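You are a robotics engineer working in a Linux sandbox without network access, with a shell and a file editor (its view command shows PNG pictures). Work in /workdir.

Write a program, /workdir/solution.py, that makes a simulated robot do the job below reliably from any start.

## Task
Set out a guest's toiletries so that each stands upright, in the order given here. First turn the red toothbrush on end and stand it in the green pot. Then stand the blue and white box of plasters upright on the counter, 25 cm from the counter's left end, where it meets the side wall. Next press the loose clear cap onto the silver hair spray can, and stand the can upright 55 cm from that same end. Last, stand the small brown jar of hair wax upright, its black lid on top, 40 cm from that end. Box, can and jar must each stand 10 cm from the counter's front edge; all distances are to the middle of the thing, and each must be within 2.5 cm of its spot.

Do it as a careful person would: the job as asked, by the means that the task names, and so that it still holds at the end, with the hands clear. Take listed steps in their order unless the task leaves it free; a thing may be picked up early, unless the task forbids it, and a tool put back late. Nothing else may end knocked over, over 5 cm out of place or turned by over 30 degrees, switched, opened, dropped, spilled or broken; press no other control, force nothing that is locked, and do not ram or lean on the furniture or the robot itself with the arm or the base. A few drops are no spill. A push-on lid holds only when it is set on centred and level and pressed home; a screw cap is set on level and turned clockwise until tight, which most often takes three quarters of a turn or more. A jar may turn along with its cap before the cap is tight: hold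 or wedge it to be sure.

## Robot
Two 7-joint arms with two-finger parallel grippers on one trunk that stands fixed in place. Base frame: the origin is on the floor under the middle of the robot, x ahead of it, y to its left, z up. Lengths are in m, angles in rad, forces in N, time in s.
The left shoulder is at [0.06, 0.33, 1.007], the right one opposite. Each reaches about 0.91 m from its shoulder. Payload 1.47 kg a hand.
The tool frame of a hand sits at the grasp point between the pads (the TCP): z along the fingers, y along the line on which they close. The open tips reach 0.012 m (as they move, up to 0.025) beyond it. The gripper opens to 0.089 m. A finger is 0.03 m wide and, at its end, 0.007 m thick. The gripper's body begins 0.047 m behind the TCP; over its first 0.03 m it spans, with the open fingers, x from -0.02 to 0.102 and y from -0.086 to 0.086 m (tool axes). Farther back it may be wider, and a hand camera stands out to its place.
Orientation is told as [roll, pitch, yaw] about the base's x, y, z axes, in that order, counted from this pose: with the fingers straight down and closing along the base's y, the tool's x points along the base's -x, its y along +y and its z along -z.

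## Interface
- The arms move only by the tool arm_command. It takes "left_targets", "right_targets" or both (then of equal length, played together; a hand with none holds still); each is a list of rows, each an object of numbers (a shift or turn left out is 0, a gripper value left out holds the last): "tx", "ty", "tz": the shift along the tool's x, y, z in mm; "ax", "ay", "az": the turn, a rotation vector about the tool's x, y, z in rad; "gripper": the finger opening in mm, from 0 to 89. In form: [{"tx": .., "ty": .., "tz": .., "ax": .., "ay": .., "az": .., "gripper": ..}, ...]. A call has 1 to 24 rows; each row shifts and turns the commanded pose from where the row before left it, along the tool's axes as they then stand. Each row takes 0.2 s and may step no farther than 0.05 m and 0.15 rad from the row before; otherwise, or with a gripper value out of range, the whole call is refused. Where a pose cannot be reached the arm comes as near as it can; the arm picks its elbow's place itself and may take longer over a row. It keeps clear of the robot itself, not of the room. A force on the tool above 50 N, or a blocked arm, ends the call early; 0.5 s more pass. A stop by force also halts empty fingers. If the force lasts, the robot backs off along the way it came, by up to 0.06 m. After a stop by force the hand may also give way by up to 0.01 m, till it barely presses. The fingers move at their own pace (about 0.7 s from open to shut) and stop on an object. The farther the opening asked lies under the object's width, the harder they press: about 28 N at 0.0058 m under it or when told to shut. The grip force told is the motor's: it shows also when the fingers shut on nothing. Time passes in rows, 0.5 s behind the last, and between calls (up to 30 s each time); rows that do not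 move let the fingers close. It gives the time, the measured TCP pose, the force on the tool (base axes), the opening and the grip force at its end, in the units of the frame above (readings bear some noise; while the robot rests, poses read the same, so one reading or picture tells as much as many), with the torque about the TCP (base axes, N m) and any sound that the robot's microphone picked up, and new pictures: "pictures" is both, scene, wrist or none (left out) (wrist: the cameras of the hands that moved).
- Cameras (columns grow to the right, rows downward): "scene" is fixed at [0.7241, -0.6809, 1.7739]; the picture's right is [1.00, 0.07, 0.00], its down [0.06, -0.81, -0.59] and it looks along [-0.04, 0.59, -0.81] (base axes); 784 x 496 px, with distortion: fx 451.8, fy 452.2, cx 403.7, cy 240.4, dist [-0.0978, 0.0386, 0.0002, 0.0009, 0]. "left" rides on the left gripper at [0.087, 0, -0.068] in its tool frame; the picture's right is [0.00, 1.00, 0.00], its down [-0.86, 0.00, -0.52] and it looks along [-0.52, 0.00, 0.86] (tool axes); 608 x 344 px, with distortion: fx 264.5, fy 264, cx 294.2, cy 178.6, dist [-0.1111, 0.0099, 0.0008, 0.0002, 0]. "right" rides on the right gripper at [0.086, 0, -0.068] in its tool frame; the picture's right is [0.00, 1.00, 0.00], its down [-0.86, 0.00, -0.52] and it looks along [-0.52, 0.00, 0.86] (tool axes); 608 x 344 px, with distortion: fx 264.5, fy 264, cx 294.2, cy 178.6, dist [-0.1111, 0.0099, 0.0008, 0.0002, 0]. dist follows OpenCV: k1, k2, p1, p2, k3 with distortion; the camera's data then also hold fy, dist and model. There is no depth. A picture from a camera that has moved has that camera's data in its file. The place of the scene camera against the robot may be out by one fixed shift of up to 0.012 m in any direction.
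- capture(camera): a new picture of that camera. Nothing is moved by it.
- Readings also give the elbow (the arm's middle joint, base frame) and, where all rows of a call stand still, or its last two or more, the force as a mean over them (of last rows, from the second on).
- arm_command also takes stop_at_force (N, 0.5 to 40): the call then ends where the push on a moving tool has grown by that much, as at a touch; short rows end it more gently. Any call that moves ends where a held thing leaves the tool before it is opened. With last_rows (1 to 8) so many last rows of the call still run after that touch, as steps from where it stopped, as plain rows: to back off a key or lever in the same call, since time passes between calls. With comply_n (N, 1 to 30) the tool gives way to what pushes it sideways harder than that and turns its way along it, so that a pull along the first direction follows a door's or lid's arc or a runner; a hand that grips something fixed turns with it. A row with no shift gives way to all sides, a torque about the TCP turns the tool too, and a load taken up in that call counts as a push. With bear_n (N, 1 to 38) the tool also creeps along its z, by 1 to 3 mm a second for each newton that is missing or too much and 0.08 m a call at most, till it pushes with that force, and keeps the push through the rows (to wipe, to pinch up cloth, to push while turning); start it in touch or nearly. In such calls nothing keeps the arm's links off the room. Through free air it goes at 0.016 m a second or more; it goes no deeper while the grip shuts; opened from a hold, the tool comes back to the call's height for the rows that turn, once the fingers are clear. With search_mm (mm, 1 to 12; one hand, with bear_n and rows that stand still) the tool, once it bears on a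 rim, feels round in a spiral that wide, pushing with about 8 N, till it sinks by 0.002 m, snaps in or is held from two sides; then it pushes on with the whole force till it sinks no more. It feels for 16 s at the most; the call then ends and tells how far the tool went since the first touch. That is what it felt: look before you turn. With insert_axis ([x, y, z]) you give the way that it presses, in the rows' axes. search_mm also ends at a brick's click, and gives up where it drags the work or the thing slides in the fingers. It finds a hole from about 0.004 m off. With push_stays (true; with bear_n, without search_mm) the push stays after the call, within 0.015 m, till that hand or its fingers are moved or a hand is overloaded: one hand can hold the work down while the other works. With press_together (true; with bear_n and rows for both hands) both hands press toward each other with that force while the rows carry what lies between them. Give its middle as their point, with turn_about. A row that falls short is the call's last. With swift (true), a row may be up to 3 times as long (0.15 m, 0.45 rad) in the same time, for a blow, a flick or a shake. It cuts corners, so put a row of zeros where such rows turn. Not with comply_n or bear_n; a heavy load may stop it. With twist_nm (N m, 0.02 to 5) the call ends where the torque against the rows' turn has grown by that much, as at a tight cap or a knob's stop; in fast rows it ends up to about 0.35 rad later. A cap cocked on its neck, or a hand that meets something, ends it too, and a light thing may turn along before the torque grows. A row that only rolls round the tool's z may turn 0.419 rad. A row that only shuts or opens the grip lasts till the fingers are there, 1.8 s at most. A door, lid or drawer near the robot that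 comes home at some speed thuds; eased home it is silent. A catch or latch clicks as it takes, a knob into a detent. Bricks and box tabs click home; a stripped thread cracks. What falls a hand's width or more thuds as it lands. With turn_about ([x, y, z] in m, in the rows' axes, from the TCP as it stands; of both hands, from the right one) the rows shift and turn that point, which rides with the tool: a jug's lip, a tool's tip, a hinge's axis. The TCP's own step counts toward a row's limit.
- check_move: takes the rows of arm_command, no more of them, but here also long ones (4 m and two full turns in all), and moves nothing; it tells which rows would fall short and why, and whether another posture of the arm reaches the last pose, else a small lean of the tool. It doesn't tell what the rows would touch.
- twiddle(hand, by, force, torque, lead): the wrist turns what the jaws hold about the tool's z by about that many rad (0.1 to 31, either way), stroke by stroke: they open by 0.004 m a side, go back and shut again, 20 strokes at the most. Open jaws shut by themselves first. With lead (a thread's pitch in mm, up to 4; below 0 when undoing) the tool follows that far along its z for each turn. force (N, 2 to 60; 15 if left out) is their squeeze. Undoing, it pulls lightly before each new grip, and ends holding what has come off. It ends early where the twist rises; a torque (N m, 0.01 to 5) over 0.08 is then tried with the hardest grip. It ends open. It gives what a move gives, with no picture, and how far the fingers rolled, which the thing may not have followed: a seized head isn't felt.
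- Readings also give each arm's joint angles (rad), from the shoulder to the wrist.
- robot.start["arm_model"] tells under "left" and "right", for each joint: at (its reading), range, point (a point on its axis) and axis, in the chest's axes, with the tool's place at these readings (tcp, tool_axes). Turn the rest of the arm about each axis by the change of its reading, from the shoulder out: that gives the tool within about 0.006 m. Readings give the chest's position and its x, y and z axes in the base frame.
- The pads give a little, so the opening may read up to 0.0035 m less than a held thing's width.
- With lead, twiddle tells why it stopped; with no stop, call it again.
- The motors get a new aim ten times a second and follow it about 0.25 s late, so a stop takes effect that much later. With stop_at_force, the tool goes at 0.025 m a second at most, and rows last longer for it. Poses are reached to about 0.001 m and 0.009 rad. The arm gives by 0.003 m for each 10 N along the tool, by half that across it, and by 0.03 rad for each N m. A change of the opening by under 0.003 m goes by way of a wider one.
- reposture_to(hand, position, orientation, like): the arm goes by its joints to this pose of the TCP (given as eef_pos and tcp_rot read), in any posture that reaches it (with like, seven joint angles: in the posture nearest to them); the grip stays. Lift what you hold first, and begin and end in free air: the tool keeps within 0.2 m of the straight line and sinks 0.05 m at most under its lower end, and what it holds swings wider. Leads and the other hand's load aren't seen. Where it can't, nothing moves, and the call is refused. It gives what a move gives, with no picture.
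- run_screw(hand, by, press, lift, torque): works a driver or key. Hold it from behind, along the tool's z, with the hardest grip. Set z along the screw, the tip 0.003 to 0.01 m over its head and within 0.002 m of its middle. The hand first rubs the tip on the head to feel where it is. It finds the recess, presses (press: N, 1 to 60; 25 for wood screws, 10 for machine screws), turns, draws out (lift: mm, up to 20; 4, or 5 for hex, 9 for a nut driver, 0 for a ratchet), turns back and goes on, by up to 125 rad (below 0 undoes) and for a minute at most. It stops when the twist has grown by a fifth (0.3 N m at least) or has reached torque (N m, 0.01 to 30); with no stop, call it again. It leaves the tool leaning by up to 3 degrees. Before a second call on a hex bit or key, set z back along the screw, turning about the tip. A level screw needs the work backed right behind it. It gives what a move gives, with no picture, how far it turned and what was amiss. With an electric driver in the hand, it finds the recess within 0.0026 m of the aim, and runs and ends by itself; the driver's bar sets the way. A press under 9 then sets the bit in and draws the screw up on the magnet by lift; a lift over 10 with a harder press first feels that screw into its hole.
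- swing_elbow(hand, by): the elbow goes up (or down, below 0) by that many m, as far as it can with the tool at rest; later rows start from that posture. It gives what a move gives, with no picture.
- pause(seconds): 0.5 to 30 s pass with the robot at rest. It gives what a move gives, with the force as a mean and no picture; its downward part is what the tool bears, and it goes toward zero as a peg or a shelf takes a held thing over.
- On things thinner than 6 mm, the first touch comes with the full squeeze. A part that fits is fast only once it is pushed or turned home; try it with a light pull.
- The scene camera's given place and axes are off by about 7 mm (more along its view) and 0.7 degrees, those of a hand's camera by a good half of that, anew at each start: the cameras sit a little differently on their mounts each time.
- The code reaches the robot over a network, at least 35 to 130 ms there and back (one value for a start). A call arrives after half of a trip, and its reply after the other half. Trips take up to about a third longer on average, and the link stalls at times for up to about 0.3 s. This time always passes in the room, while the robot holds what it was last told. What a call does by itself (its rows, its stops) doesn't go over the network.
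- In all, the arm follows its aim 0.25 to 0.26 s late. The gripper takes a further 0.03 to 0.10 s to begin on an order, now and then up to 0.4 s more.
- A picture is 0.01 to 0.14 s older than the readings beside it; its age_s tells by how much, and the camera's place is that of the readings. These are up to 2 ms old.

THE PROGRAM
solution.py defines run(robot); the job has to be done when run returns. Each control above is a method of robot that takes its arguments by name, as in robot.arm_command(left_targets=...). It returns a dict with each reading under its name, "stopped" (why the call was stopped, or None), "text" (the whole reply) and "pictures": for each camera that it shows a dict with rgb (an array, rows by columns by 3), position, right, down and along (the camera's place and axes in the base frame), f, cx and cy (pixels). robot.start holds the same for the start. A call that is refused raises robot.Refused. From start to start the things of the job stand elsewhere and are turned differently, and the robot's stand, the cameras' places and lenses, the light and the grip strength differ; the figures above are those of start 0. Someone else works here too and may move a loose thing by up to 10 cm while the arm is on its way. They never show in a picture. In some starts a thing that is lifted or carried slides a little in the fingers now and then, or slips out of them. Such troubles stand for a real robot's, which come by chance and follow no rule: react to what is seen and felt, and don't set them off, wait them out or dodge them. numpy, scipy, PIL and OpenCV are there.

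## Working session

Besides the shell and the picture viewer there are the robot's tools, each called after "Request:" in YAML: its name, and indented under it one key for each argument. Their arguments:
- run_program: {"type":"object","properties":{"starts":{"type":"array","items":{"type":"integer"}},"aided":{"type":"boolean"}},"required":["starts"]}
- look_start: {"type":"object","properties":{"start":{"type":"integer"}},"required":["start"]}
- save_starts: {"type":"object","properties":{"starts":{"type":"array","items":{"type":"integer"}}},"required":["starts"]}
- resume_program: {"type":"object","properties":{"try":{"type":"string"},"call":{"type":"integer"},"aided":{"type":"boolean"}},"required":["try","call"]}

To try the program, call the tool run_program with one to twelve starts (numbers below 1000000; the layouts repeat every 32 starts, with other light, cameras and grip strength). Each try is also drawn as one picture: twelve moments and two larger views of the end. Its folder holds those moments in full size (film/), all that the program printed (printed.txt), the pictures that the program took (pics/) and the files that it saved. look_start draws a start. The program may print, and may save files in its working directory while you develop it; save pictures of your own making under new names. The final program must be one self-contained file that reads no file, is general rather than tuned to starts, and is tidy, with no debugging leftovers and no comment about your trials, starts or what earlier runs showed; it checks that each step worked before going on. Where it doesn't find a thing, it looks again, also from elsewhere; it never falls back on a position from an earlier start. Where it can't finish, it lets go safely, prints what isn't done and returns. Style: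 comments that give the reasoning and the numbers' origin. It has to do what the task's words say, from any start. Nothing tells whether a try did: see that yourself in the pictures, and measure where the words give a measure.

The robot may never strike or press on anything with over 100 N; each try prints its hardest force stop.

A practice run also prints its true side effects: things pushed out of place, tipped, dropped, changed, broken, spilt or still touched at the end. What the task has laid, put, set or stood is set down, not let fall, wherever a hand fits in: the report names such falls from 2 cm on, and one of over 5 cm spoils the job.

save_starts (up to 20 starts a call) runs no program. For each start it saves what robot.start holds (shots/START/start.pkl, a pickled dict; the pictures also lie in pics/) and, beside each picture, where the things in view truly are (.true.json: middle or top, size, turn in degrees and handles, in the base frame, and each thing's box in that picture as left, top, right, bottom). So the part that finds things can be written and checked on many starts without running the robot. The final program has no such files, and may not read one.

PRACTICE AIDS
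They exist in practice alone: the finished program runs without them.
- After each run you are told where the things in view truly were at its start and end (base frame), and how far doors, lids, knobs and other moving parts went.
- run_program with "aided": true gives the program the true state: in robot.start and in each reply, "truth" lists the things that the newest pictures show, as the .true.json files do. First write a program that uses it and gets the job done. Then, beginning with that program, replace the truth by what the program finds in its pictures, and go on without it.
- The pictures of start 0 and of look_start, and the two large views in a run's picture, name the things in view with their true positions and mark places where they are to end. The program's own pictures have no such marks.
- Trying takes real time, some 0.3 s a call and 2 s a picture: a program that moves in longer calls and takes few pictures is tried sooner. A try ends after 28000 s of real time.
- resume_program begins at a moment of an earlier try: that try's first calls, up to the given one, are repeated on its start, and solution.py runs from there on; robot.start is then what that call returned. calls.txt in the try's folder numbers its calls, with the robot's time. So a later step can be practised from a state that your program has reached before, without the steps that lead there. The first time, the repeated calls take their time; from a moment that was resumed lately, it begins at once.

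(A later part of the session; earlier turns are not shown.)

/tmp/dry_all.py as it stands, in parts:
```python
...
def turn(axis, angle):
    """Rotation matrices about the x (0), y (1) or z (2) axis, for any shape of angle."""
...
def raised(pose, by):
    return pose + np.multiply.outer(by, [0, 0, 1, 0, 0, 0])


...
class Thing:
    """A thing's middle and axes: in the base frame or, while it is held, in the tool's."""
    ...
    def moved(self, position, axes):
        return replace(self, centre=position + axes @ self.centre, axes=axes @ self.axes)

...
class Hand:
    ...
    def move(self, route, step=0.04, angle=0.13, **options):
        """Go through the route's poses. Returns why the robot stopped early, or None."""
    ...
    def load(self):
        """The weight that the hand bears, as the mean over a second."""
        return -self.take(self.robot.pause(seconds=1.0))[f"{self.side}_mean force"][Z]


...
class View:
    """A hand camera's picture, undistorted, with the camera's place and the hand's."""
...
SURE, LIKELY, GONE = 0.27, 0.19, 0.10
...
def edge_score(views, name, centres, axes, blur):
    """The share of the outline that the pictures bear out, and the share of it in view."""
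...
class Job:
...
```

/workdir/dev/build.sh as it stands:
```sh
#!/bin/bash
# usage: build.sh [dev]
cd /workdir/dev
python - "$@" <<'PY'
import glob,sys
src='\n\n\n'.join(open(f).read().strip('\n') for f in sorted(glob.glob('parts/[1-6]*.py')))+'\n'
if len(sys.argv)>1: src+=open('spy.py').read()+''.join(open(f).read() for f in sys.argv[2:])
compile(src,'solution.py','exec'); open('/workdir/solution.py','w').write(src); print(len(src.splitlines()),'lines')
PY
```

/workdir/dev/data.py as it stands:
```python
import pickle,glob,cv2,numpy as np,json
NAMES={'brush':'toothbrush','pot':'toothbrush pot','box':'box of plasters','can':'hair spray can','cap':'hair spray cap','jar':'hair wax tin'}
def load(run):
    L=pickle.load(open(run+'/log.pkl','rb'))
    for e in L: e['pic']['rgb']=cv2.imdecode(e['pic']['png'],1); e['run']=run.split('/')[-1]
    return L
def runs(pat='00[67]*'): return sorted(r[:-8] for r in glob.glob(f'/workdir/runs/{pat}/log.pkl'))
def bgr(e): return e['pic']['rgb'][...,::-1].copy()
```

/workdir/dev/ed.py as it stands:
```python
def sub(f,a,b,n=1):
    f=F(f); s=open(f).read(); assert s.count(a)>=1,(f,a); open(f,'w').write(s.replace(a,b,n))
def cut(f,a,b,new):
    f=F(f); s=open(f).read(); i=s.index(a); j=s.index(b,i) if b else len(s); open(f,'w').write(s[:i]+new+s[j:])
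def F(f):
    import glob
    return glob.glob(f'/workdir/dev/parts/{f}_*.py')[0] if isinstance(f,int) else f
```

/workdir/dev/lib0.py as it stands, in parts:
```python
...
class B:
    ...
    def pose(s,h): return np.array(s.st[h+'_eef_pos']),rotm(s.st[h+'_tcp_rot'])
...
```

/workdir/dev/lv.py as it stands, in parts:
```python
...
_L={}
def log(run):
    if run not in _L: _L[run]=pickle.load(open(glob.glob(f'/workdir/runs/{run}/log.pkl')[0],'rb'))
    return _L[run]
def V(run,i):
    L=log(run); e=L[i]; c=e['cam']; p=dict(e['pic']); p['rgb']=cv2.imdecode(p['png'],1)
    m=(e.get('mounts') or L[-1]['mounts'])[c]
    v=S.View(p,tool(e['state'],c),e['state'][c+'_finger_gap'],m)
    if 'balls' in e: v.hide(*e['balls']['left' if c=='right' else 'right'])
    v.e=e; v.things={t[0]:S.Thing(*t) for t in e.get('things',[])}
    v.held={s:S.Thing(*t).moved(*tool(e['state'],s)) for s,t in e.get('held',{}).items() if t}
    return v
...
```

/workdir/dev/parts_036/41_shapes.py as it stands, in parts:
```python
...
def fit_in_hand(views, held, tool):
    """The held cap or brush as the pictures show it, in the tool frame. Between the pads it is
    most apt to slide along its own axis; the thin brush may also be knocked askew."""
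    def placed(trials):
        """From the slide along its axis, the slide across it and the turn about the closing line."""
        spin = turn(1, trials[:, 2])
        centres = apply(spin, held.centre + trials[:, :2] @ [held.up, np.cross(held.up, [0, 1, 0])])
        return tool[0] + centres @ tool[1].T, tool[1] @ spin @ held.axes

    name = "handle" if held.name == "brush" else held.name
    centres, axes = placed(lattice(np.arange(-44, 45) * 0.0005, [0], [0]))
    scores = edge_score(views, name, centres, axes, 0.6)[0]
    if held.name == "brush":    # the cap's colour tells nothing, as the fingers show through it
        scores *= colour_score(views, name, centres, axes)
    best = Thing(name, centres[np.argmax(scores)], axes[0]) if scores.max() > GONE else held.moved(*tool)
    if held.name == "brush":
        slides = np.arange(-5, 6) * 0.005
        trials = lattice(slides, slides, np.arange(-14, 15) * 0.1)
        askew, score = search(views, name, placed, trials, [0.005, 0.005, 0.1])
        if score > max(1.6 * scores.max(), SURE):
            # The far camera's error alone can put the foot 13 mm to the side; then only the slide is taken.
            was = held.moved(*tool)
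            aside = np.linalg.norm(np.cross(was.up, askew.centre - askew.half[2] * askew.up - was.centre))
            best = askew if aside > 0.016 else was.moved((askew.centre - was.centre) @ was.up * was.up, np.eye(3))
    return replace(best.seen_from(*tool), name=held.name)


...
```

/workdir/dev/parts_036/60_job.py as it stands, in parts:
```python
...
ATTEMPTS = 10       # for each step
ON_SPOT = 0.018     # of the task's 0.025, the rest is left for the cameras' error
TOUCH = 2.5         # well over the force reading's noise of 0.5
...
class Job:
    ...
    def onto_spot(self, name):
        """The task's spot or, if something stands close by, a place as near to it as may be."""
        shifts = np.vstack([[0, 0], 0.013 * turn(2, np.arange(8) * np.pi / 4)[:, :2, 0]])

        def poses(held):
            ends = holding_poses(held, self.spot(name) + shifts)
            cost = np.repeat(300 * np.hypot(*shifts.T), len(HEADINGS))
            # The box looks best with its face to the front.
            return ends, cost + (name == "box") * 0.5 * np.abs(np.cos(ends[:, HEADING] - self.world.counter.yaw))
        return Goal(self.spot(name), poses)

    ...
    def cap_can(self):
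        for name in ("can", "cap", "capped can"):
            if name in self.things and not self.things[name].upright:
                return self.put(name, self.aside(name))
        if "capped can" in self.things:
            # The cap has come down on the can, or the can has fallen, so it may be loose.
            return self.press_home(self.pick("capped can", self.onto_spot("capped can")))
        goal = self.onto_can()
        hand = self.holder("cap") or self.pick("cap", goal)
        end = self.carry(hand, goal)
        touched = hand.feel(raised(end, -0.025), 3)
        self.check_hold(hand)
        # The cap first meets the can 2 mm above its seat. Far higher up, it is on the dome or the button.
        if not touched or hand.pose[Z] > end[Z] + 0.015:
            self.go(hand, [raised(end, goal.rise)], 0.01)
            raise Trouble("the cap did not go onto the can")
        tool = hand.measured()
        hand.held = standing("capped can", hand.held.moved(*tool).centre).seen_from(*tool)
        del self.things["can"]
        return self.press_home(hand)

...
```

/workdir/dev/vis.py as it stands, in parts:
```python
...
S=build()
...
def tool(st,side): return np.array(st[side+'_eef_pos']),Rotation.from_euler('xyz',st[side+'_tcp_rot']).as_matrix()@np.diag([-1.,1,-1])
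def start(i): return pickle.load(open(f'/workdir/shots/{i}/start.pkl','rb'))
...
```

View /tmp/v.png

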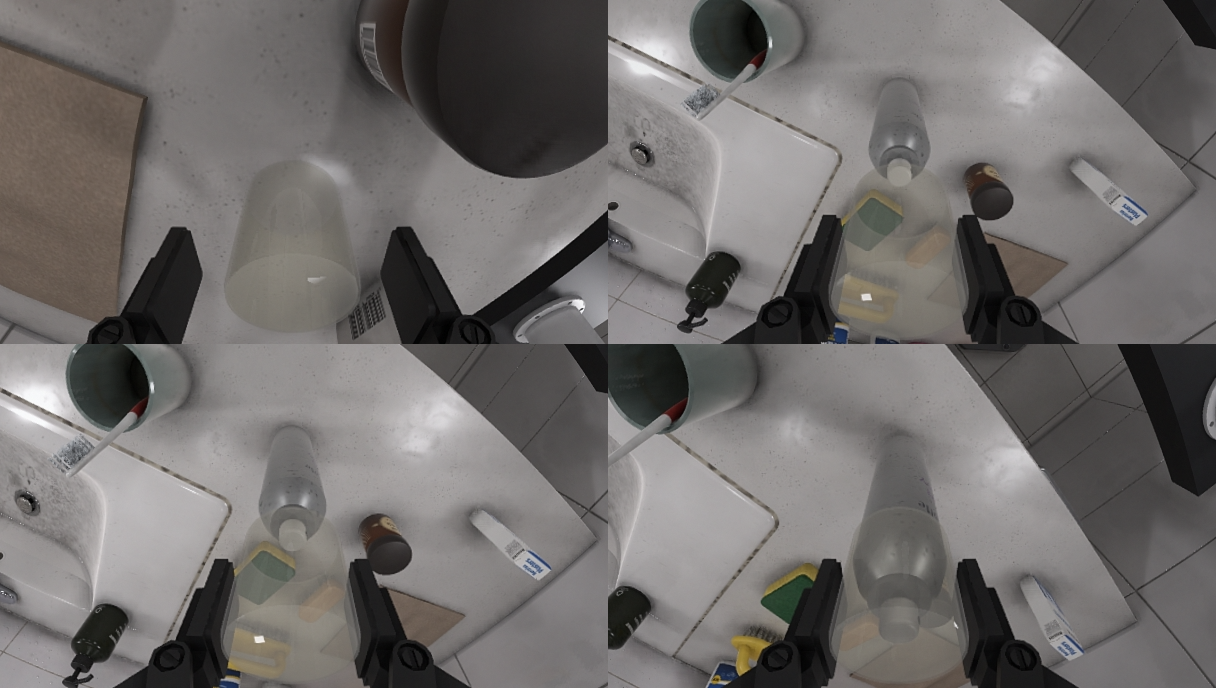

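```bash
cd /workdir/runs; grep -H 'inhand cap' 0{2,3}*/log.txt | sed -E 's/\/log.txt:\[[ 0-9.]*\] *inhand cap//; s/tilt [^|]*//g; s/turn [-0-9.]*//' | awk '{s=$0; gsub(/[\[\],]/,"",s); split(s,a," "); m=sqrt(a[3]^2+a[4]^2+a[5]^2); if (m>3) print; n++} END{print n}' | cut -c1-170; cat ../dev/vis.py | head -40
```

```text
028_start101 shift [0.0, 0.0, -8.0]  | old  | new 
028_start107 shift [-0.7, 0.0, 3.4]  | old  | new 
028_start108 shift [-0.0, -0.0, -4.0]  | old  | new 
037_start126 shift [-0.0, 0.0, -3.5]  | old err [-0.7, -0.7, -1.5] | new err [-0.6, -0.7, 2.0] 
55
import sys; sys.path.insert(0,'/workdir/dev')
from data import *
import glob
def build(upto='4'):
    src=''.join(open(f).read()+'\n\n' for f in sorted(glob.glob('/workdir/dev/parts/[1-4]*.py')))
    g={'__name__':'vis_'}; import types; m=types.ModuleType('vis_'); sys.modules['vis_']=m; exec(compile(src,'all','exec'),m.__dict__); open('/tmp/all.py','w').write(src); return m
S=build()
from scipy.spatial.transform import Rotation
def tool(st,side): return np.array(st[side+'_eef_pos']),Rotation.from_euler('xyz',st[side+'_tcp_rot']).as_matrix()@np.diag([-1.,1,-1])
def start(i): return pickle.load(open(f'/workdir/shots/{i}/start.pkl','rb'))
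def start_truth(i):
    T={}
    for c in ['scene','left','right']:
        for t in json.load(open(f'/workdir/shots/{i}/pics/000_{c}.true.json'))['things']:
            if t['name']=='toothbrush pot' and 'centre' not in t: t=dict(t,centre=[t['top'][0],t['top'][1],.866],yaw=0)
            T.setdefault(t['name'],t)
    j=T['hair wax tin']['centre']; T.setdefault('hair spray cap',dict(name='hair spray cap',centre=[j[0],j[1]+.1,.846],yaw=0))
    return T
def show(v): return np.ascontiguousarray(np.clip(v.rgb[...,::-1]*170,0,255).astype(np.uint8))
def thing_of(name,T):
    t=T[NAMES['can' if name=='capped' else name]]; c=np.array(t['centre']); yaw=np.radians(t.get('yaw',0))
    if name=='brush': return S.Thing(name,np.r_[c[:2],S.COUNTER_Z+0.005],S.turn(2,yaw)@S.turn(1,np.pi/2))
    return S.standing(name,c,yaw)
def views(run):
    L=load(run); mounts={}
    for e in L:
        if e['cam']=='scene': continue
        a=(e['pic'],tool(e['state'],e['cam']),e['state'][e['cam']+'_finger_gap'])
        if e['cam'] not in mounts: mounts[e['cam']]=S.calibrated(S.View(*a))[0]
        e['args']=a+(mounts[e['cam']],)
    return [e for e in L if 'args' in e]
def draw(v,th,im,z=1,col=(0,0,255),off=(0,0)):
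    _,a,b=S.visible_edges(v,S.OUTLINES[th.name],th.centre[None],th.axes[None])
    for p in (a+b)/2:
        if np.abs(p).max()<3000: cv2.circle(im,tuple(np.round((p-off+.5)*z-.5).astype(int)),1,col,-1)
def crop(v,th,size=380,gain=170):
    _,a,b=S.visible_edges(v,S.OUTLINES[th.name],th.centre[None],th.axes[None]); lo,hi=a.min(0),a.max(0); w=int((hi-lo).max()+24); o=np.round((lo+hi)/2-w/2)
    z=size/w; im=cv2.warpAffine(np.clip(v.rgb[...,::-1]*gain,0,255).astype(np.uint8),np.array([[z,0,(.5-o[0])*z-.5],[0,z,(.5-o[1])*z-.5]]),(size,size),flags=cv2.INTER_CUBIC); draw(v,th,im,z,off=o); return im
def dataset(): return pickle.load(open('/workdir/dev/set.pkl','rb'))
def view(e):
```

```bash
cd /workdir/dev; export OMP_NUM_THREADS=1 OPENBLAS_NUM_THREADS=1; cat > t_capfit.py <<'E'
from lv import *
import lv
out=[]
for d in sorted(glob.glob('/workdir/runs/0[23]*/log.pkl')):
    run=d.split('/')[-2]
    if run<'022': continue
    try: L=log(run)
    except Exception as e: continue
    for i,e in enumerate(L):
        h=e.get('held',{}).get(e['cam'])
        if h and h[0]=='cap' and e['state'][e['cam']+'_eef_pos'][2]>1.0:
            try: v=V(run,i)
            except Exception as ex: print(run,ex); break
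            out.append((run,i,v.tool,S.Thing(*h),e))
            held=S.Thing(*h); sl=np.arange(-44,45)*.0005
            c=v.tool[0]+(held.centre+sl[:,None]*held.up)@v.tool[1].T; ax=np.tile(v.tool[1]@held.axes,(len(sl),1,1))
            s=S.edge_score([v],'cap',c,ax,.6)[0]; k=np.argmax(s); near=np.abs(sl)<.003; far=np.abs(sl)>.006
            print(run,i,f'best {sl[k]*1000:5.1f} {s[k]:.2f} near {s[near].max():.2f} far {s[far].max():.2f} at {sl[far][np.argmax(s[far])]*1000:5.1f} min {s.min():.2f}')
    lv._L.clear()
pickle.dump([(r,i,t,(h.name,h.centre,h.axes),e) for r,i,t,h,e in out],open('/tmp/capset.pkl','wb'))
E
python t_capfit.py > /tmp/cf.txt; wc -l /tmp/cf.txt; awk '{print $9/$7, $0}' /tmp/cf.txt | sort -rn | head -22; awk '{print $7}' /tmp/cf.txt | sort -n | tr '\n' ' '
```

```text
48 /tmp/cf.txt
1.83333 028_start101 29 best   8.0 0.11 near 0.06 far 0.11 at   8.0 min -0.01
1 037_start127 28 best   1.0 0.12 near 0.12 far 0.12 at  18.0 min -0.02
1 036_start152 29 best  -0.5 0.10 near 0.10 far 0.10 at -10.0 min -0.01
0.916667 028_start108 29 best   4.0 0.16 near 0.12 far 0.11 at   6.5 min -0.01
0.888889 033_start115 29 best  -1.0 0.09 near 0.09 far 0.08 at  16.5 min -0.03
0.846154 037_start126 29 best   3.5 0.13 near 0.13 far 0.11 at   8.0 min 0.04
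0.8125 033_start120 41 best   1.0 0.16 near 0.16 far 0.13 at -12.0 min 0.00
0.733333 033_start118 29 best  -2.0 0.15 near 0.15 far 0.11 at  -7.0 min -0.01
0.6875 036_start131 28 best   0.0 0.16 near 0.16 far 0.11 at  -9.0 min 0.03
0.6875 028_start107 28 best  -3.5 0.17 near 0.16 far 0.11 at  -6.5 min 0.01
0.625 036_start154 29 best   1.0 0.16 near 0.16 far 0.10 at  -7.5 min 0.02
0.619048 037_start138 29 best   1.0 0.21 near 0.21 far 0.13 at  -6.5 min -0.01
0.619048 037_start124 29 best   1.0 0.21 near 0.21 far 0.13 at -22.0 min 0.05
0.6 033_start112 34 best   0.0 0.15 near 0.15 far 0.09 at   7.0 min -0.04
0.590909 036_start128 29 best  -1.5 0.22 near 0.22 far 0.13 at  -7.0 min 0.04
0.590909 033_start121 29 best   0.5 0.22 near 0.22 far 0.13 at  -6.5 min -0.01
0.590909 028_start105 29 best  -1.5 0.22 near 0.22 far 0.13 at -14.0 min 0.05
0.578947 037_start134 28 best   0.5 0.19 near 0.19 far 0.11 at  -7.5 min 0.04
0.571429 033_start119 30 best  -0.5 0.21 near 0.21 far 0.12 at -12.0 min 0.02
0.571429 028_start106 29 best   0.5 0.21 near 0.21 far 0.12 at  -8.5 min -0.01
0.571429 028_start102 28 best   1.0 0.21 near 0.21 far 0.12 at  -6.5 min 0.02
0.555556 037_start139 28 best   0.0 0.18 near 0.18 far 0.10 at  -6.5 min -0.01
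0.06 0.09 0.10 0.12 0.12 0.13 0.15 0.15 0.16 0.16 0.16 0.16 0.16 0.16 0.16 0.16 0.17 0.18 0.18 0.18 0.18 0.19 0.19 0.19 0.20 0.20 0.20 0.21 0.21 0.21 0.21 0.21 0.21 0.21 0.21 0.22 0.22 0.22 0.22 0.22 0.22 0.23 0.23 0.24 0.24 0.24 0.24 0.24 
```

```bash
cd /workdir/dev; ./build.sh dev; cat /tmp/mb.txt | wc -l; grep -c FAIL /tmp/mb.txt /tmp/mbr.txt; wc -l /tmp/mbr.txt
```

```text
2015 lines
64
/tmp/mb.txt:0
/tmp/mbr.txt:0
48 /tmp/mbr.txt
```

Request:
run_program:
  starts: [191,184,4001]
  aided: true

```text
start 191: the program ran to its end; ended at 229 s after 124 calls; force stops 0; side effects: none; picture: runs/041_start191/film.png
truly, at the start (base frame, m): toothbrush middle [0.401, -0.127, 0.824], turned 95.0 degrees; toothbrush pot top [0.541, -0.156, 0.822], turned -124.0 degrees; box of plasters middle [0.582, 0.486, 0.868], turned -40.0 degrees; short counter top [0.765, 0.27, 0.816], turned -90.0 degrees; hair spray can middle [0.535, 0.011, 0.91], turned -137.0 degrees; hair wax tin middle [0.58, 0.18, 0.85], turned -90.0 degrees; spray button middle [0.535, 0.011, 1.013], slid to -0.0 (shut 0.0, open 0.003); toothbrush pot middle [0.541, -0.156, 0.866], turned -124.0 degrees; wax tin lid middle [0.58, 0.18, 0.88], turned -90.0 degrees; hair spray cap middle [0.58, 0.28, 0.846], turned -90.0 degrees
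truly, at the end (base frame, m): toothbrush middle [0.542, -0.13, 0.916], turned 91.0 degrees; toothbrush pot top [0.541, -0.156, 0.822], turned -124.0 degrees; box of plasters middle [0.483, 0.334, 0.868], turned -90.0 degrees; short counter top [0.765, 0.27, 0.816], turned -90.0 degrees; hair spray can middle [0.484, 0.029, 0.91], turned -122.0 degrees; hair wax tin middle [0.484, 0.18, 0.85], turned -90.0 degrees; spray button middle [0.484, 0.029, 1.013], slid to -0.0 (shut 0.0, open 0.003); hair spray cap middle [0.484, 0.029, 0.997], turned -163.0 degrees; wax tin lid middle [0.484, 0.18, 0.88], turned -90.0 degrees; nail brush middle [0.73, 0.18, 0.833], turned -5.0 degrees; sponge middle [0.73, 0.07, 0.832]
truly, parts that move: spray button slides from 0 (shut) to 3 (open) mm: -0 at the start, -0 to -0 on the way, -0 at the end; left cupboard door turns from 0 (shut) to 95 (open) degrees: 0 at the start, 0 to 0 on the way, 0 at the end; soap pump slides from 0 (shut) to 15 (open) mm: -0 at the start, -0 to -0 on the way, -0 at the end; top towel drawer slides from 0 (shut) to 400 (open) mm: 0 at the start, 0 to 0 on the way, 0 at the end; second towel drawer slides from 0 (shut) to 400 (open) mm: 0 at the start, 0 to 0 on the way, 0 at the end
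Done: the toothbrush stands in the pot, and box, capped can and jar stand on their spots.

start 184: the program ran to its end; ended at 234 s after 127 calls; force stops 0; side effects: none; picture: runs/041_start184/film.png
truly, at the start (base frame, m): toothbrush middle [0.422, -0.329, 0.824], turned -86.0 degrees; toothbrush pot top [0.585, -0.424, 0.822], turned 99.0 degrees; box of plasters middle [0.692, 0.487, 0.868], turned -40.0 degrees; short counter top [0.765, 0.22, 0.816], turned -90.0 degrees; hair spray can middle [0.508, -0.02, 0.91], turned -130.0 degrees; hair wax tin middle [0.58, 0.13, 0.85], turned -90.0 degrees; spray button middle [0.508, -0.02, 1.013], slid to -0.0 (shut 0.0, open 0.003); wax tin lid middle [0.58, 0.13, 0.88], turned -90.0 degrees; hair spray cap middle [0.58, 0.23, 0.846], turned -90.0 degrees
truly, at the end (base frame, m): toothbrush middle [0.599, -0.446, 0.915], turned -61.0 degrees; toothbrush pot top [0.585, -0.424, 0.822], turned 99.0 degrees; box of plasters middle [0.482, 0.285, 0.868], turned -90.0 degrees; short counter top [0.765, 0.22, 0.816], turned -90.0 degrees; hair spray can middle [0.481, -0.019, 0.91], turned -100.0 degrees; hair wax tin middle [0.482, 0.131, 0.85], turned -75.0 degrees; spray button middle [0.481, -0.019, 1.013], slid to -0.0 (shut 0.0, open 0.003); hair spray cap middle [0.481, -0.019, 0.997], turned -148.0 degrees; wax tin lid middle [0.482, 0.131, 0.88], turned -75.0 degrees; nail brush middle [0.73, 0.13, 0.833], turned -5.0 degrees; toothbrush pot middle [0.585, -0.424, 0.866], turned 99.0 degrees; sponge middle [0.73, 0.02, 0.832]
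truly, parts that move: spray button slides from 0 (shut) to 3 (open) mm: -0 at the start, -0 to -0 on the way, -0 at the end; left cupboard door turns from 0 (shut) to 95 (open) degrees: 0 at the start, 0 to 0 on the way, 0 at the end; soap pump slides from 0 (shut) to 15 (open) mm: -0 at the start, -0 to -0 on the way, -0 at the end; drain stopper slides from 0 (shut) to 11 (open) mm: -0 at the start, -0 to -0 on the way, -0 at the end; shower gel bottle flip lid turns from 0 (shut) to 150 (open) degrees: -0 at the start, -0 to -0 on the way, -0 at the end; conditioner bottle flip lid turns from 0 (shut) to 150 (open) degrees: -0 at the start, -0 to -0 on the way, -0 at the end; top towel drawer slides from 0 (shut) to 400 (open) mm: 0 at the start, 0 to 0 on the way, 0 at the end; second towel drawer slides from 0 (shut) to 400 (open) mm: 0 at the start, 0 to 0 on the way, 0 at the end
Done: the toothbrush stands in the pot, and box, capped can and jar stand on their spots.

start 4001: the program ran to its end; ended at 248 s after 127 calls; force stops 0; side effects: none; picture: runs/041_start4001/film.png
truly, at the start (base frame, m): toothbrush middle [0.47, -0.477, 0.824], turned 96.0 degrees; toothbrush pot top [0.525, -0.303, 0.822], turned 18.0 degrees; box of plasters middle [0.409, 0.427, 0.868], turned -40.0 degrees; short counter top [0.765, 0.17, 0.816], turned -90.0 degrees; hair spray can middle [0.552, -0.012, 0.91], turned -64.0 degrees; hair wax tin middle [0.58, 0.08, 0.85], turned -90.0 degrees; spray button middle [0.552, -0.012, 1.013], slid to -0.0 (shut 0.0, open 0.003); hair spray cap middle [0.58, 0.18, 0.846], turned -90.0 degrees; wax tin lid middle [0.58, 0.08, 0.88], turned -90.0 degrees; toothbrush pot middle [0.525, -0.303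, 0.866], turned 18.0 degrees
truly, at the end (base frame, m): toothbrush middle [0.528, -0.278, 0.915], turned 88.0 degrees; toothbrush pot top [0.525, -0.303, 0.822], turned 18.0 degrees; box of plasters middle [0.482, 0.233, 0.868], turned -135.0 degrees; short counter top [0.765, 0.17, 0.816], turned -90.0 degrees; hair spray can middle [0.481, -0.068, 0.91], turned -64.0 degrees; hair wax tin middle [0.482, 0.083, 0.85], turned -75.0 degrees; spray button middle [0.481, -0.068, 1.013], slid to -0.0 (shut 0.0, open 0.003); hair spray cap middle [0.481, -0.068, 0.997], turned -178.0 degrees; wax tin lid middle [0.482, 0.083, 0.88], turned -75.0 degrees; toothbrush pot middle [0.525, -0.303, 0.866], turned 18.0 degrees; nail brush middle [0.73, 0.08, 0.833], turned -5.0 degrees; sponge middle [0.73, -0.03, 0.832]
truly, parts that move: spray button slides from 0 (shut) to 3 (open) mm: -0 at the start, -0 to -0 on the way, -0 at the end; left cupboard door turns from 0 (shut) to 95 (open) degrees: 0 at the start, 0 to 0 on the way, 0 at the end; top towel drawer slides from 0 (shut) to 400 (open) mm: 0 at the start, 0 to 0 on the way, 0 at the end; second towel drawer slides from 0 (shut) to 400 (open) mm: 0 at the start, 0 to 0 on the way, 0 at the end
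Done: the toothbrush stands in the pot, and box, capped can and jar stand on their spots.
```

```bash
cd /workdir/runs/040_start184; head -40 calls.txt | awk '{printf "%s:%s:%s ", $1,$2,substr($4,1,3)}'; echo; cd pics; ls | grep png | head -22 | tr '\n' ' '; grep -E 'inhand cap|!!' ../../041*/log.txt | cut -c1-200; python - <<'E'
import cv2,numpy as np,json,glob
fs=[f for f in sorted(glob.glob('*_right.png'))][2:8]
print(fs)
ims=[cv2.imread(n) for n in fs]
for n,im in zip(fs,ims):
    j=json.load(open(n[:-4]+'.json')); print(n,{k:j[k] for k in j if k in('position','along')}); cv2.putText(im,n,(5,20),0,.6,(0,255,255),2)
cv2.imwrite('/tmp/v.png',np.vstack([np.hstack(ims[:2]),np.hstack(ims[2:4]),np.hstack(ims[4:])]))
E
```

```text
1:6.4:arm 2:7.8:arm 3:7.9:cap 4:13.6:arm 5:14.9:arm 6:15.1:cap 7:17.6:arm 8:18.7:rep 9:18.8:cap 10:31.9:arm 11:34.1:arm 12:38.1:arm 13:38.2:cap 14:38.5:cap 15:40.9:arm 16:41.0:cap 17:41.2:cap 18:42.4:arm 19:45.2:arm 20:46.0:arm 21:47.8:arm 22:52.9:arm 23:53.0:cap 24:55.4:arm 25:55.5:cap 26:58.9:arm 27:62.9:arm 28:63.0:cap 29:63.2:cap 30:65.7:arm 31:65.8:cap 32:66.0:cap 33:67.1:arm 34:70.0:arm 35:70.1:cap 36:71.4:arm 37:72.8:arm 38:73.7:arm 39:74.8:arm 40:76.8:arm 
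000_left.png 000_right.png 000_scene.png 004_right.png 008_left.png 012_left.png 018_right.png 019_left.png 021_right.png 022_left.png 030_right.png 032_right.png 036_right.png 037_left.png 040_right.png 041_left.png 044_right.png 056_right.png 057_left.png 060_left.png 065_left.png 073_right.png ../../041_start184/log.txt:[ 83  159.0]     inhand cap shift [0.0, 0.0, 20.0] turn -0.000 | old err [0.2, -0.6, -4.6] tilt 2 yaw -178.0 | new err [0.1, -0.5, -24.6] tilt 2 yaw -178.0
../../041_start191/log.txt:[ 80  152.4]     inhand cap shift [-0.0, -0.0, -4.0] turn -0.000 | old err [-0.6, -0.4, -3.6] tilt 1 yaw -178.0 | new err [-0.6, -0.5, 0.4] tilt 1 yaw -178.0
../../041_start4001/log.txt:[ 83  170.4]     inhand cap shift [-0.0, -0.0, 0.0] turn 0.000 | old err [-0.6, -0.7, -4.1] tilt 2 yaw -178.0 | new err [-0.6, -0.7, -4.1] tilt 2 yaw -178.0
['018_right.png', '021_right.png', '030_right.png', '032_right.png', '036_right.png', '040_right.png']
018_right.png {'position': [0.421, -0.2773, 1.1439], 'along': [0.0224, -0.5162, -0.8562]}
021_right.png {'position': [0.4203, -0.2773, 0.9614], 'along': [0.0254, -0.5184, -0.8548]}
030_right.png {'position': [0.5265, -0.2287, 1.2628], 'along': [-0.042, -0.0034, -0.9991]}
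032_right.png {'position': [0.5265, -0.4284, 1.2626], 'along': [-0.0419, -0.0031, -0.9991]}
036_right.png {'position': [0.4194, -0.3437, 1.1456], 'along': [0.0335, -0.5136, -0.8574]}
040_right.png {'position': [0.4193, -0.3438, 0.961], 'along': [0.0328, -0.5135, -0.8575]}
```

View /tmp/v.png

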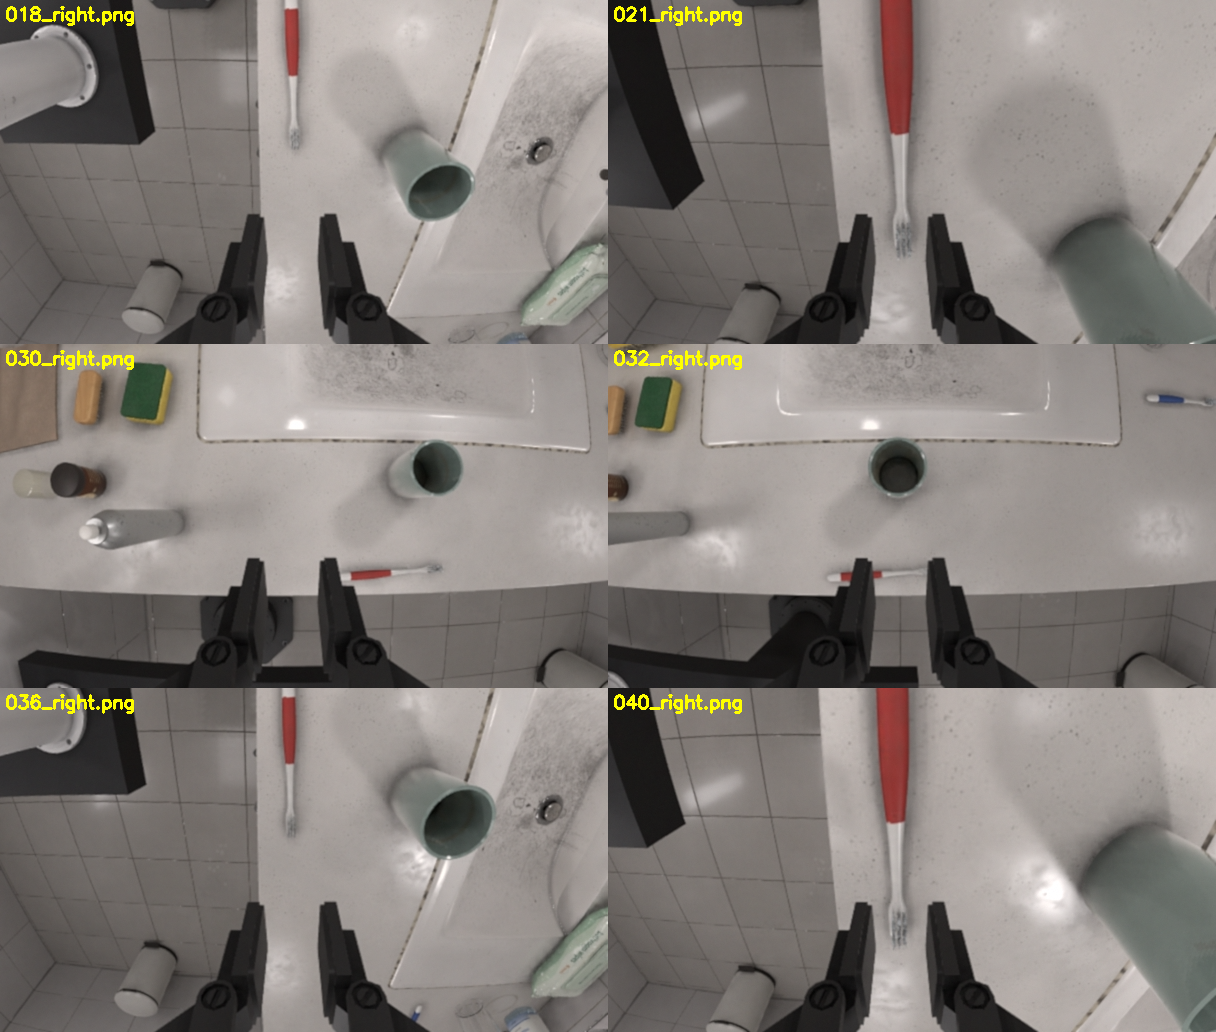

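```bash
cd /workdir/dev; export OMP_NUM_THREADS=1 OPENBLAS_NUM_THREADS=1; sed -i "s#0\[23\]\*/log#0[234]*/log#" t_capfit.py; python t_capfit.py > /tmp/cf.txt; grep 041_ /tmp/cf.txt; cat > t_capfit2.py <<'E'
from lv import *
D=pickle.load(open('/tmp/capset.pkl','rb'))
sl=np.arange(-44,45)*.0005
res={}
for run,i,tl,h,e in D:
    p=dict(e['pic']); p['rgb']=cv2.imdecode(p['png'],1); c=e['cam']
    v=S.View(p,tl,e['state'][c+'_finger_gap'],e['mounts'][c]); held=S.Thing(*h)
    cs=tl[0]+(held.centre+sl[:,None]*held.up)@tl[1].T; ax=np.tile(tl[1]@held.axes,(len(sl),1,1))
    for b in (.6,1.0,1.5):
        s=S.edge_score([v],'cap',cs,ax,b)[0]; res.setdefault(b,[]).append((s[np.abs(sl)<.0045].max(),s[np.abs(sl)>.009].max()))
for b,r in res.items():
    r=np.array(r); print(b,'true',np.round(np.percentile(r[:,0],[0,5,10,25,50]),3),'false',np.round(np.sort(r[:,1])[-6:],3),'wrong',(r[:,1]>r[:,0]).sum())
E
python t_capfit2.py; grep -h -E 'feel 3 ' ../runs/03[67]*/log.txt ../runs/041*/log.txt | awk '{print $(NF-6), $(NF-7), $(NF-8)}' | head -3;  grep -h -E 'feel 3 ' ../runs/03[67]*/log.txt ../runs/041*/log.txt | sed -E 's/.*aim \[[^,]*, [^,]*, ([^]]*)\].*/\1/' | sort -n | tr '\n' ' '
```

```text
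041_start184 29 best -20.0 0.11 near 0.07 far 0.11 at -20.0 min 0.01
041_start191 28 best   4.0 0.12 near 0.07 far 0.12 at  21.0 min -0.03
041_start4001 29 best   7.5 0.06 near 0.04 far 0.06 at   7.5 min -0.06
0.6 true [0.055 0.082 0.119 0.161 0.193] false [0.124 0.127 0.128 0.129 0.129 0.133] wrong 2
1.0 true [0.051 0.076 0.109 0.15  0.182] false [0.113 0.115 0.117 0.119 0.122 0.127] wrong 3
1.5 true [0.043 0.066 0.095 0.135 0.165] false [0.103 0.104 0.105 0.106 0.111 0.117] wrong 3
24.8] -0.2, [0.1,
26.6] -0.2, [0.3,
26.1] -0.6, [0.4,
2.8 23.1 24.8 25.2 25.3 25.4 25.5 25.5 25.8 25.8 25.9 25.9 26.1 26.1 26.2 26.5 26.6 26.6 26.7 26.7 26.8 26.9 27.1 27.4 27.4 27.5 29.3 
```

```bash
cd /workdir/runs; python - <<'E'
import json,glob,numpy as np
for r in ('040_start4001','041_start4001'):
    print(r)
    for f in sorted(glob.glob(r+'/pics/*_left.json')):
        j=json.load(open(f)); ax=np.array([j[k] for k in('right','down','along')]).T
        # camera axes in the tool frame
        C=np.array([[0,1,0],[-.857,0,-.515],[-.515,0,.857]]).T
        R=ax@C.T; tcp=np.array(j['position'])-R@[.087,0,-.068]
        if tcp[2]<1.0 and tcp[1]>.15: print('  ',f[-13:-5],np.round(tcp,3),np.round(R[:,2],2),np.round(np.degrees(np.arctan2(R[1,0],R[0,0]))))
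E
grep -E 'plan_pick|carried|let go|holding' 041_start4001/log.txt | cut -c1-200 | sed -n 5,10p
```

```text
040_start4001
   089_left [0.42  0.404 0.977] [-0.17  0.33 -0.93] 144.0
   094_left [0.419 0.403 0.916] [-0.16  0.34 -0.93] 143.0
   102_left [0.469 0.216 0.929] [ 0.25  0.24 -0.94] 45.0
   108_left [0.468 0.216 0.989] [ 0.25  0.24 -0.94] 45.0
   116_left [0.581 0.182 0.922] [ 0.    0.01 -1.  ] -75.0
   120_left [0.582 0.18  0.866] [ 0.  0. -1.] -75.0
041_start4001
   063_left [0.421 0.405 0.978] [-0.16  0.33 -0.93] 143.0
   067_left [0.417 0.402 0.916] [-0.17  0.33 -0.93] 145.0
   076_left [0.469 0.217 0.927] [ 0.25  0.25 -0.94] 45.0
   082_left [0.469 0.218 0.972] [ 0.25  0.25 -0.94] 45.0
   090_left [0.581 0.181 0.922] [ 0.    0.01 -1.  ] -60.0
   095_left [0.582 0.179 0.866] [ 0.    0.01 -1.  ] -60.0
[ 43   98.8] plan_pick left box [0.42, 0.4, 0.91, 8.73, 0.35, -0.16] 7.8s
[ 55  122.3]   holding box 0.0247 err [-0.2, 0.0, -0.0] tilt 9 yaw -38.0
[ 61  133.3]   carried to [0.47, 0.22, 0.91, 7.07, 0.35, 0.0] 0.0244 2.8s box err [-0.1, 0.4, 0.1] tilt 1 yaw -135.0
[ 63  137.1]   let go box [482.5, 233.1, 868.8] up [-0.0, -0.01, 1.0] x [-0.71, -0.7, -0.01] err [0.5, 0.1, 0.8] tilt 0 yaw -135.0
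[ 66  138.9] plan_pick left cap [0.58, 0.18, 0.86, 5.24, 0.0, 0.0] 3.6s
[ 78  160.9]   holding cap 0.0512 err [0.1, -0.5, -1.0] tilt 1 yaw -90.0
```

```bash
cd /workdir/runs; python - <<'E'
import cv2,numpy as np,glob
fs=['040_start4001/pics/094_left.png','041_start4001/pics/067_left.png','040_start4001/pics/102_left.png','041_start4001/pics/076_left.png','040_start4001/pics/108_left.png','041_start4001/pics/082_left.png']
ims=[cv2.imread(n) for n in fs]
for n,im in zip(fs,ims): cv2.putText(im,n,(5,20),0,.5,(0,255,255),1)
cv2.imwrite('/tmp/v.png',np.vstack([np.hstack(ims[:2]),np.hstack(ims[2:4]),np.hstack(ims[4:])]))
E
```

```text
(no output)
```

View /tmp/v.png

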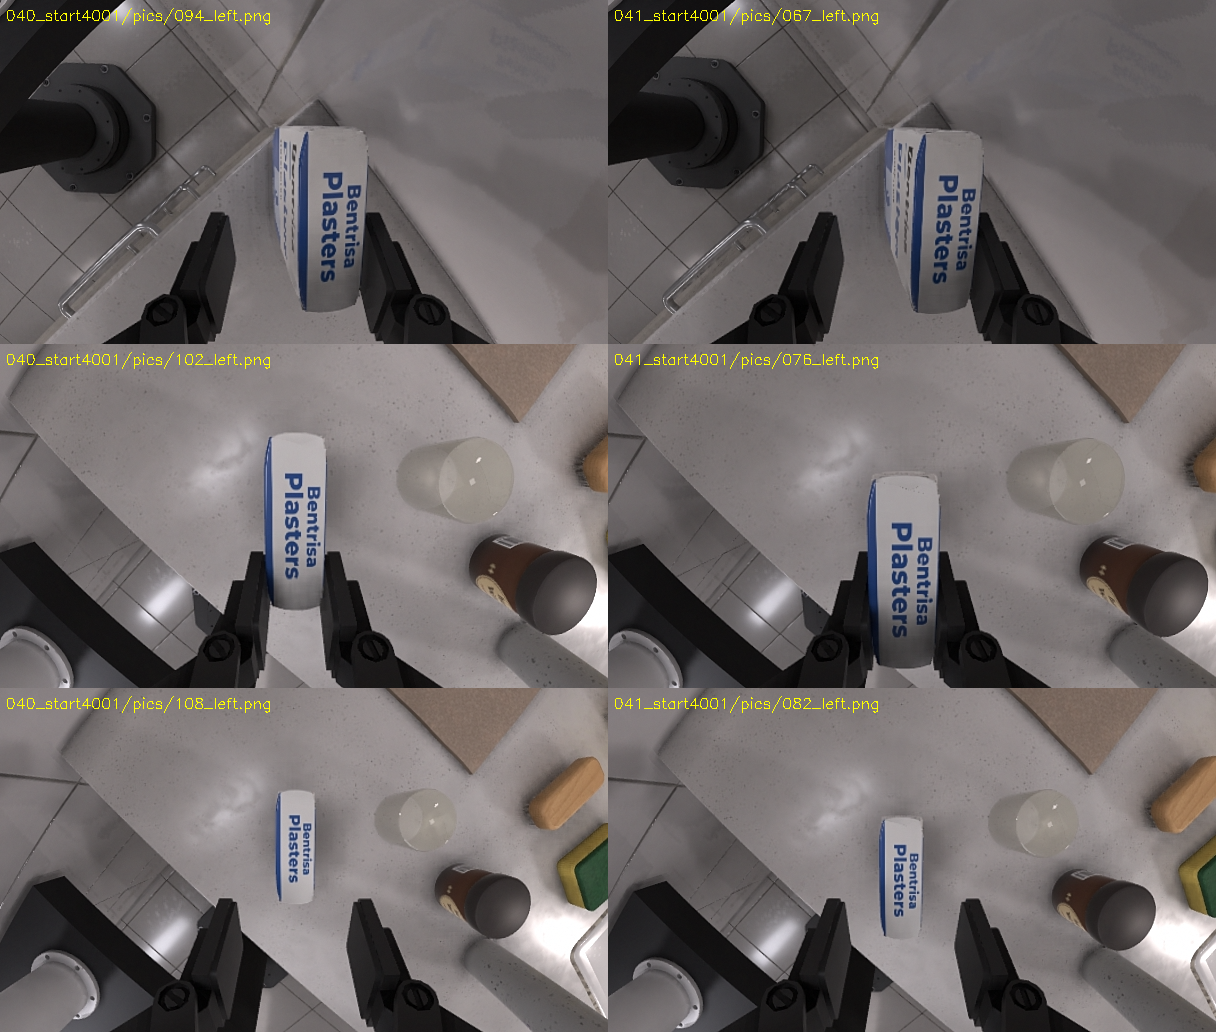

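```bash
cd /workdir/dev; cp -r parts parts_040; python - <<'E'
from ed import *
sub(41,'''    best = Thing(name, centres[np.argmax(scores)], axes[0]) if scores.max() > GONE else held.moved(*tool)
''','''    # Chance edges that show through the clear cap score up to 0.13.
    slid = scores.max() > (GONE if held.name == "brush" else 0.16)
    best = Thing(name, centres[np.argmax(scores)], axes[0]) if slid else held.moved(*tool)
''')
sub(60,'''        # The cap first meets the can 2 mm above its seat. Far higher up, it is on the dome or the button.
        if not touched or hand.pose[Z] > end[Z] + 0.015:''','''        # The cap first meets the can 2 mm above its seat, or up to 20 mm sooner if it has slid unseen
        # in the fingers. Higher up than that, it is on the can's shoulder or on the button.
        if not touched or hand.pose[Z] > end[Z] + 0.025:''')
sub(60,'ON_SPOT = 0.018 ','ON_SPOT = 0.016 ')
sub(60,'0.013 * turn(2, np.arange(8)','0.012 * turn(2, np.arange(8)')
E
diff -r parts parts_040; ./build.sh dev; cat hook_drop.py
```

```text
diff -r parts/41_shapes.py parts_040/41_shapes.py
203,205c203
<     # Chance edges that show through the clear cap score up to 0.13.
<     slid = scores.max() > (GONE if held.name == "brush" else 0.16)
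<     best = Thing(name, centres[np.argmax(scores)], axes[0]) if slid else held.moved(*tool)
---
>     best = Thing(name, centres[np.argmax(scores)], axes[0]) if scores.max() > GONE else held.moved(*tool)
diff -r parts/60_job.py parts_040/60_job.py
6c6
< ON_SPOT = 0.016     # of the task's 0.025, the rest is left for the cameras' error
---
> ON_SPOT = 0.018     # of the task's 0.025, the rest is left for the cameras' error
40c40
<         shifts = np.vstack([[0, 0], 0.012 * turn(2, np.arange(8) * np.pi / 4)[:, :2, 0]])
---
>         shifts = np.vstack([[0, 0], 0.013 * turn(2, np.arange(8) * np.pi / 4)[:, :2, 0]])
368,370c368,369
<         # The cap first meets the can 2 mm above its seat, or up to 20 mm sooner if it has slid unseen
<         # in the fingers. Higher up than that, it is on the can's shoulder or on the button.
<         if not touched or hand.pose[Z] > end[Z] + 0.025:
---
>         # The cap first meets the can 2 mm above its seat. Far higher up, it is on the dome or the button.
>         if not touched or hand.pose[Z] > end[Z] + 0.015:
2018 lines

PLAN={0.3619: ('cap', 'top', 0, 0), 0.3655: ('cap', 'frac', 0.8, 0), 0.3588: ('cap', 'frac', 0.6, 0), 0.3305: ('brush', 'frac', 0.8, 0), 0.303: ('brush', 'top', 0, 0), 0.3675: ('box', 'tip', 0.05, 0.7), 0.3865: ('jar', 'tip', 0.05, 1.0), 0.3531: ('capped can', 'tip', 0.03, 0.4), 0.3443: ('cap', 'tip', 0.05, 1.2), 0.3838: ('cap', 'frac', 0.9, 0), 0.3279: ('brush', 'frac', 0.6, 0), 0.3389: ('box', 'tip', 0.08, 0.4)}
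_carry=Job.carry; _done=[]
def carry(j,hand,goal):
    sc=PLAN.get(round(float(SPY.start['left_eef_pos'][0]),4))
    if not sc or _done or hand.held.name!=sc[0]: return _carry(j,hand,goal)
    _done.append(1); w=j.world; w.stand_by(w.other(hand))
    _,route,end=plan_carry(w.scene(hand),hand,hand.joints,hand.pose,hand.held,hand.width,*goal.poses(hand.held),goal.rise,goal.into)
    path=subdivide(route,.02,.1)
    if sc[1]=='top': hand.move(path[1:],.03)
    elif sc[1]=='frac': hand.move(path[1:int(len(path)*sc[2])],.03)
    else:
        hand.move(path[1:],.03); p=raised(hand.pose,sc[2]+.03); q=p.copy(); q[TILT]+=sc[3]*(1 if p[TILT]<.1 else -1); hand.move([p,q])
    log('!! FORCED DROP',sc,r2(hand.pose)); print('forced',sc)
    hand.grip(hand.width+.02); hand.load()
    if sc[1]=='top': hand.move([raised(hand.pose,.04)])
    hand.grip(0); j.check_hold(hand); log('!! still held'); return _carry(j,hand,goal)
Job.carry=carry
```

```bash
cd /workdir/dev; python - <<'E'
import pickle
for i in (4,5,10):
    print(i, pickle.load(open(f'/workdir/shots/{i}/start.pkl','rb'))['left_eef_pos'])
E
cat > hook_cap.py <<'E'

_carry=Job.carry; _done=[]
def carry(j,hand,goal):
    end=_carry(j,hand,goal)
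    if hand.held.name=='cap' and goal.into and not _done:
        _done.append(1)
        k=int(round(float(SPY.start['left_eef_pos'][0])*1e4))
        off=OFF.get(k,[0,0,0]); print('offset',off)
        end=end+np.r_[off,0,0,0]; hand.move([raised(end,hand.pose[Z]-end[Z])],0.003)
    return end
Job.carry=carry
E
python - <<'E'
import pickle
offs=[[0,0,-.018],[.004,0,0],[0,-.006,0]]
d={int(round(pickle.load(open(f'/workdir/shots/{i}/start.pkl','rb'))['left_eef_pos'][0]*1e4)):o for i,o in zip((4,5,10),offs)}
open('/workdir/dev/hook_cap.py','a').write(f'OFF={d}\n')
E
./build.sh dev hook_cap.py
```

```text
4 [0.313, 0.2352, 1.2098]
5 [0.2515, 0.1987, 1.2208]
10 [0.3443, 0.1861, 1.14]
2030 lines
```

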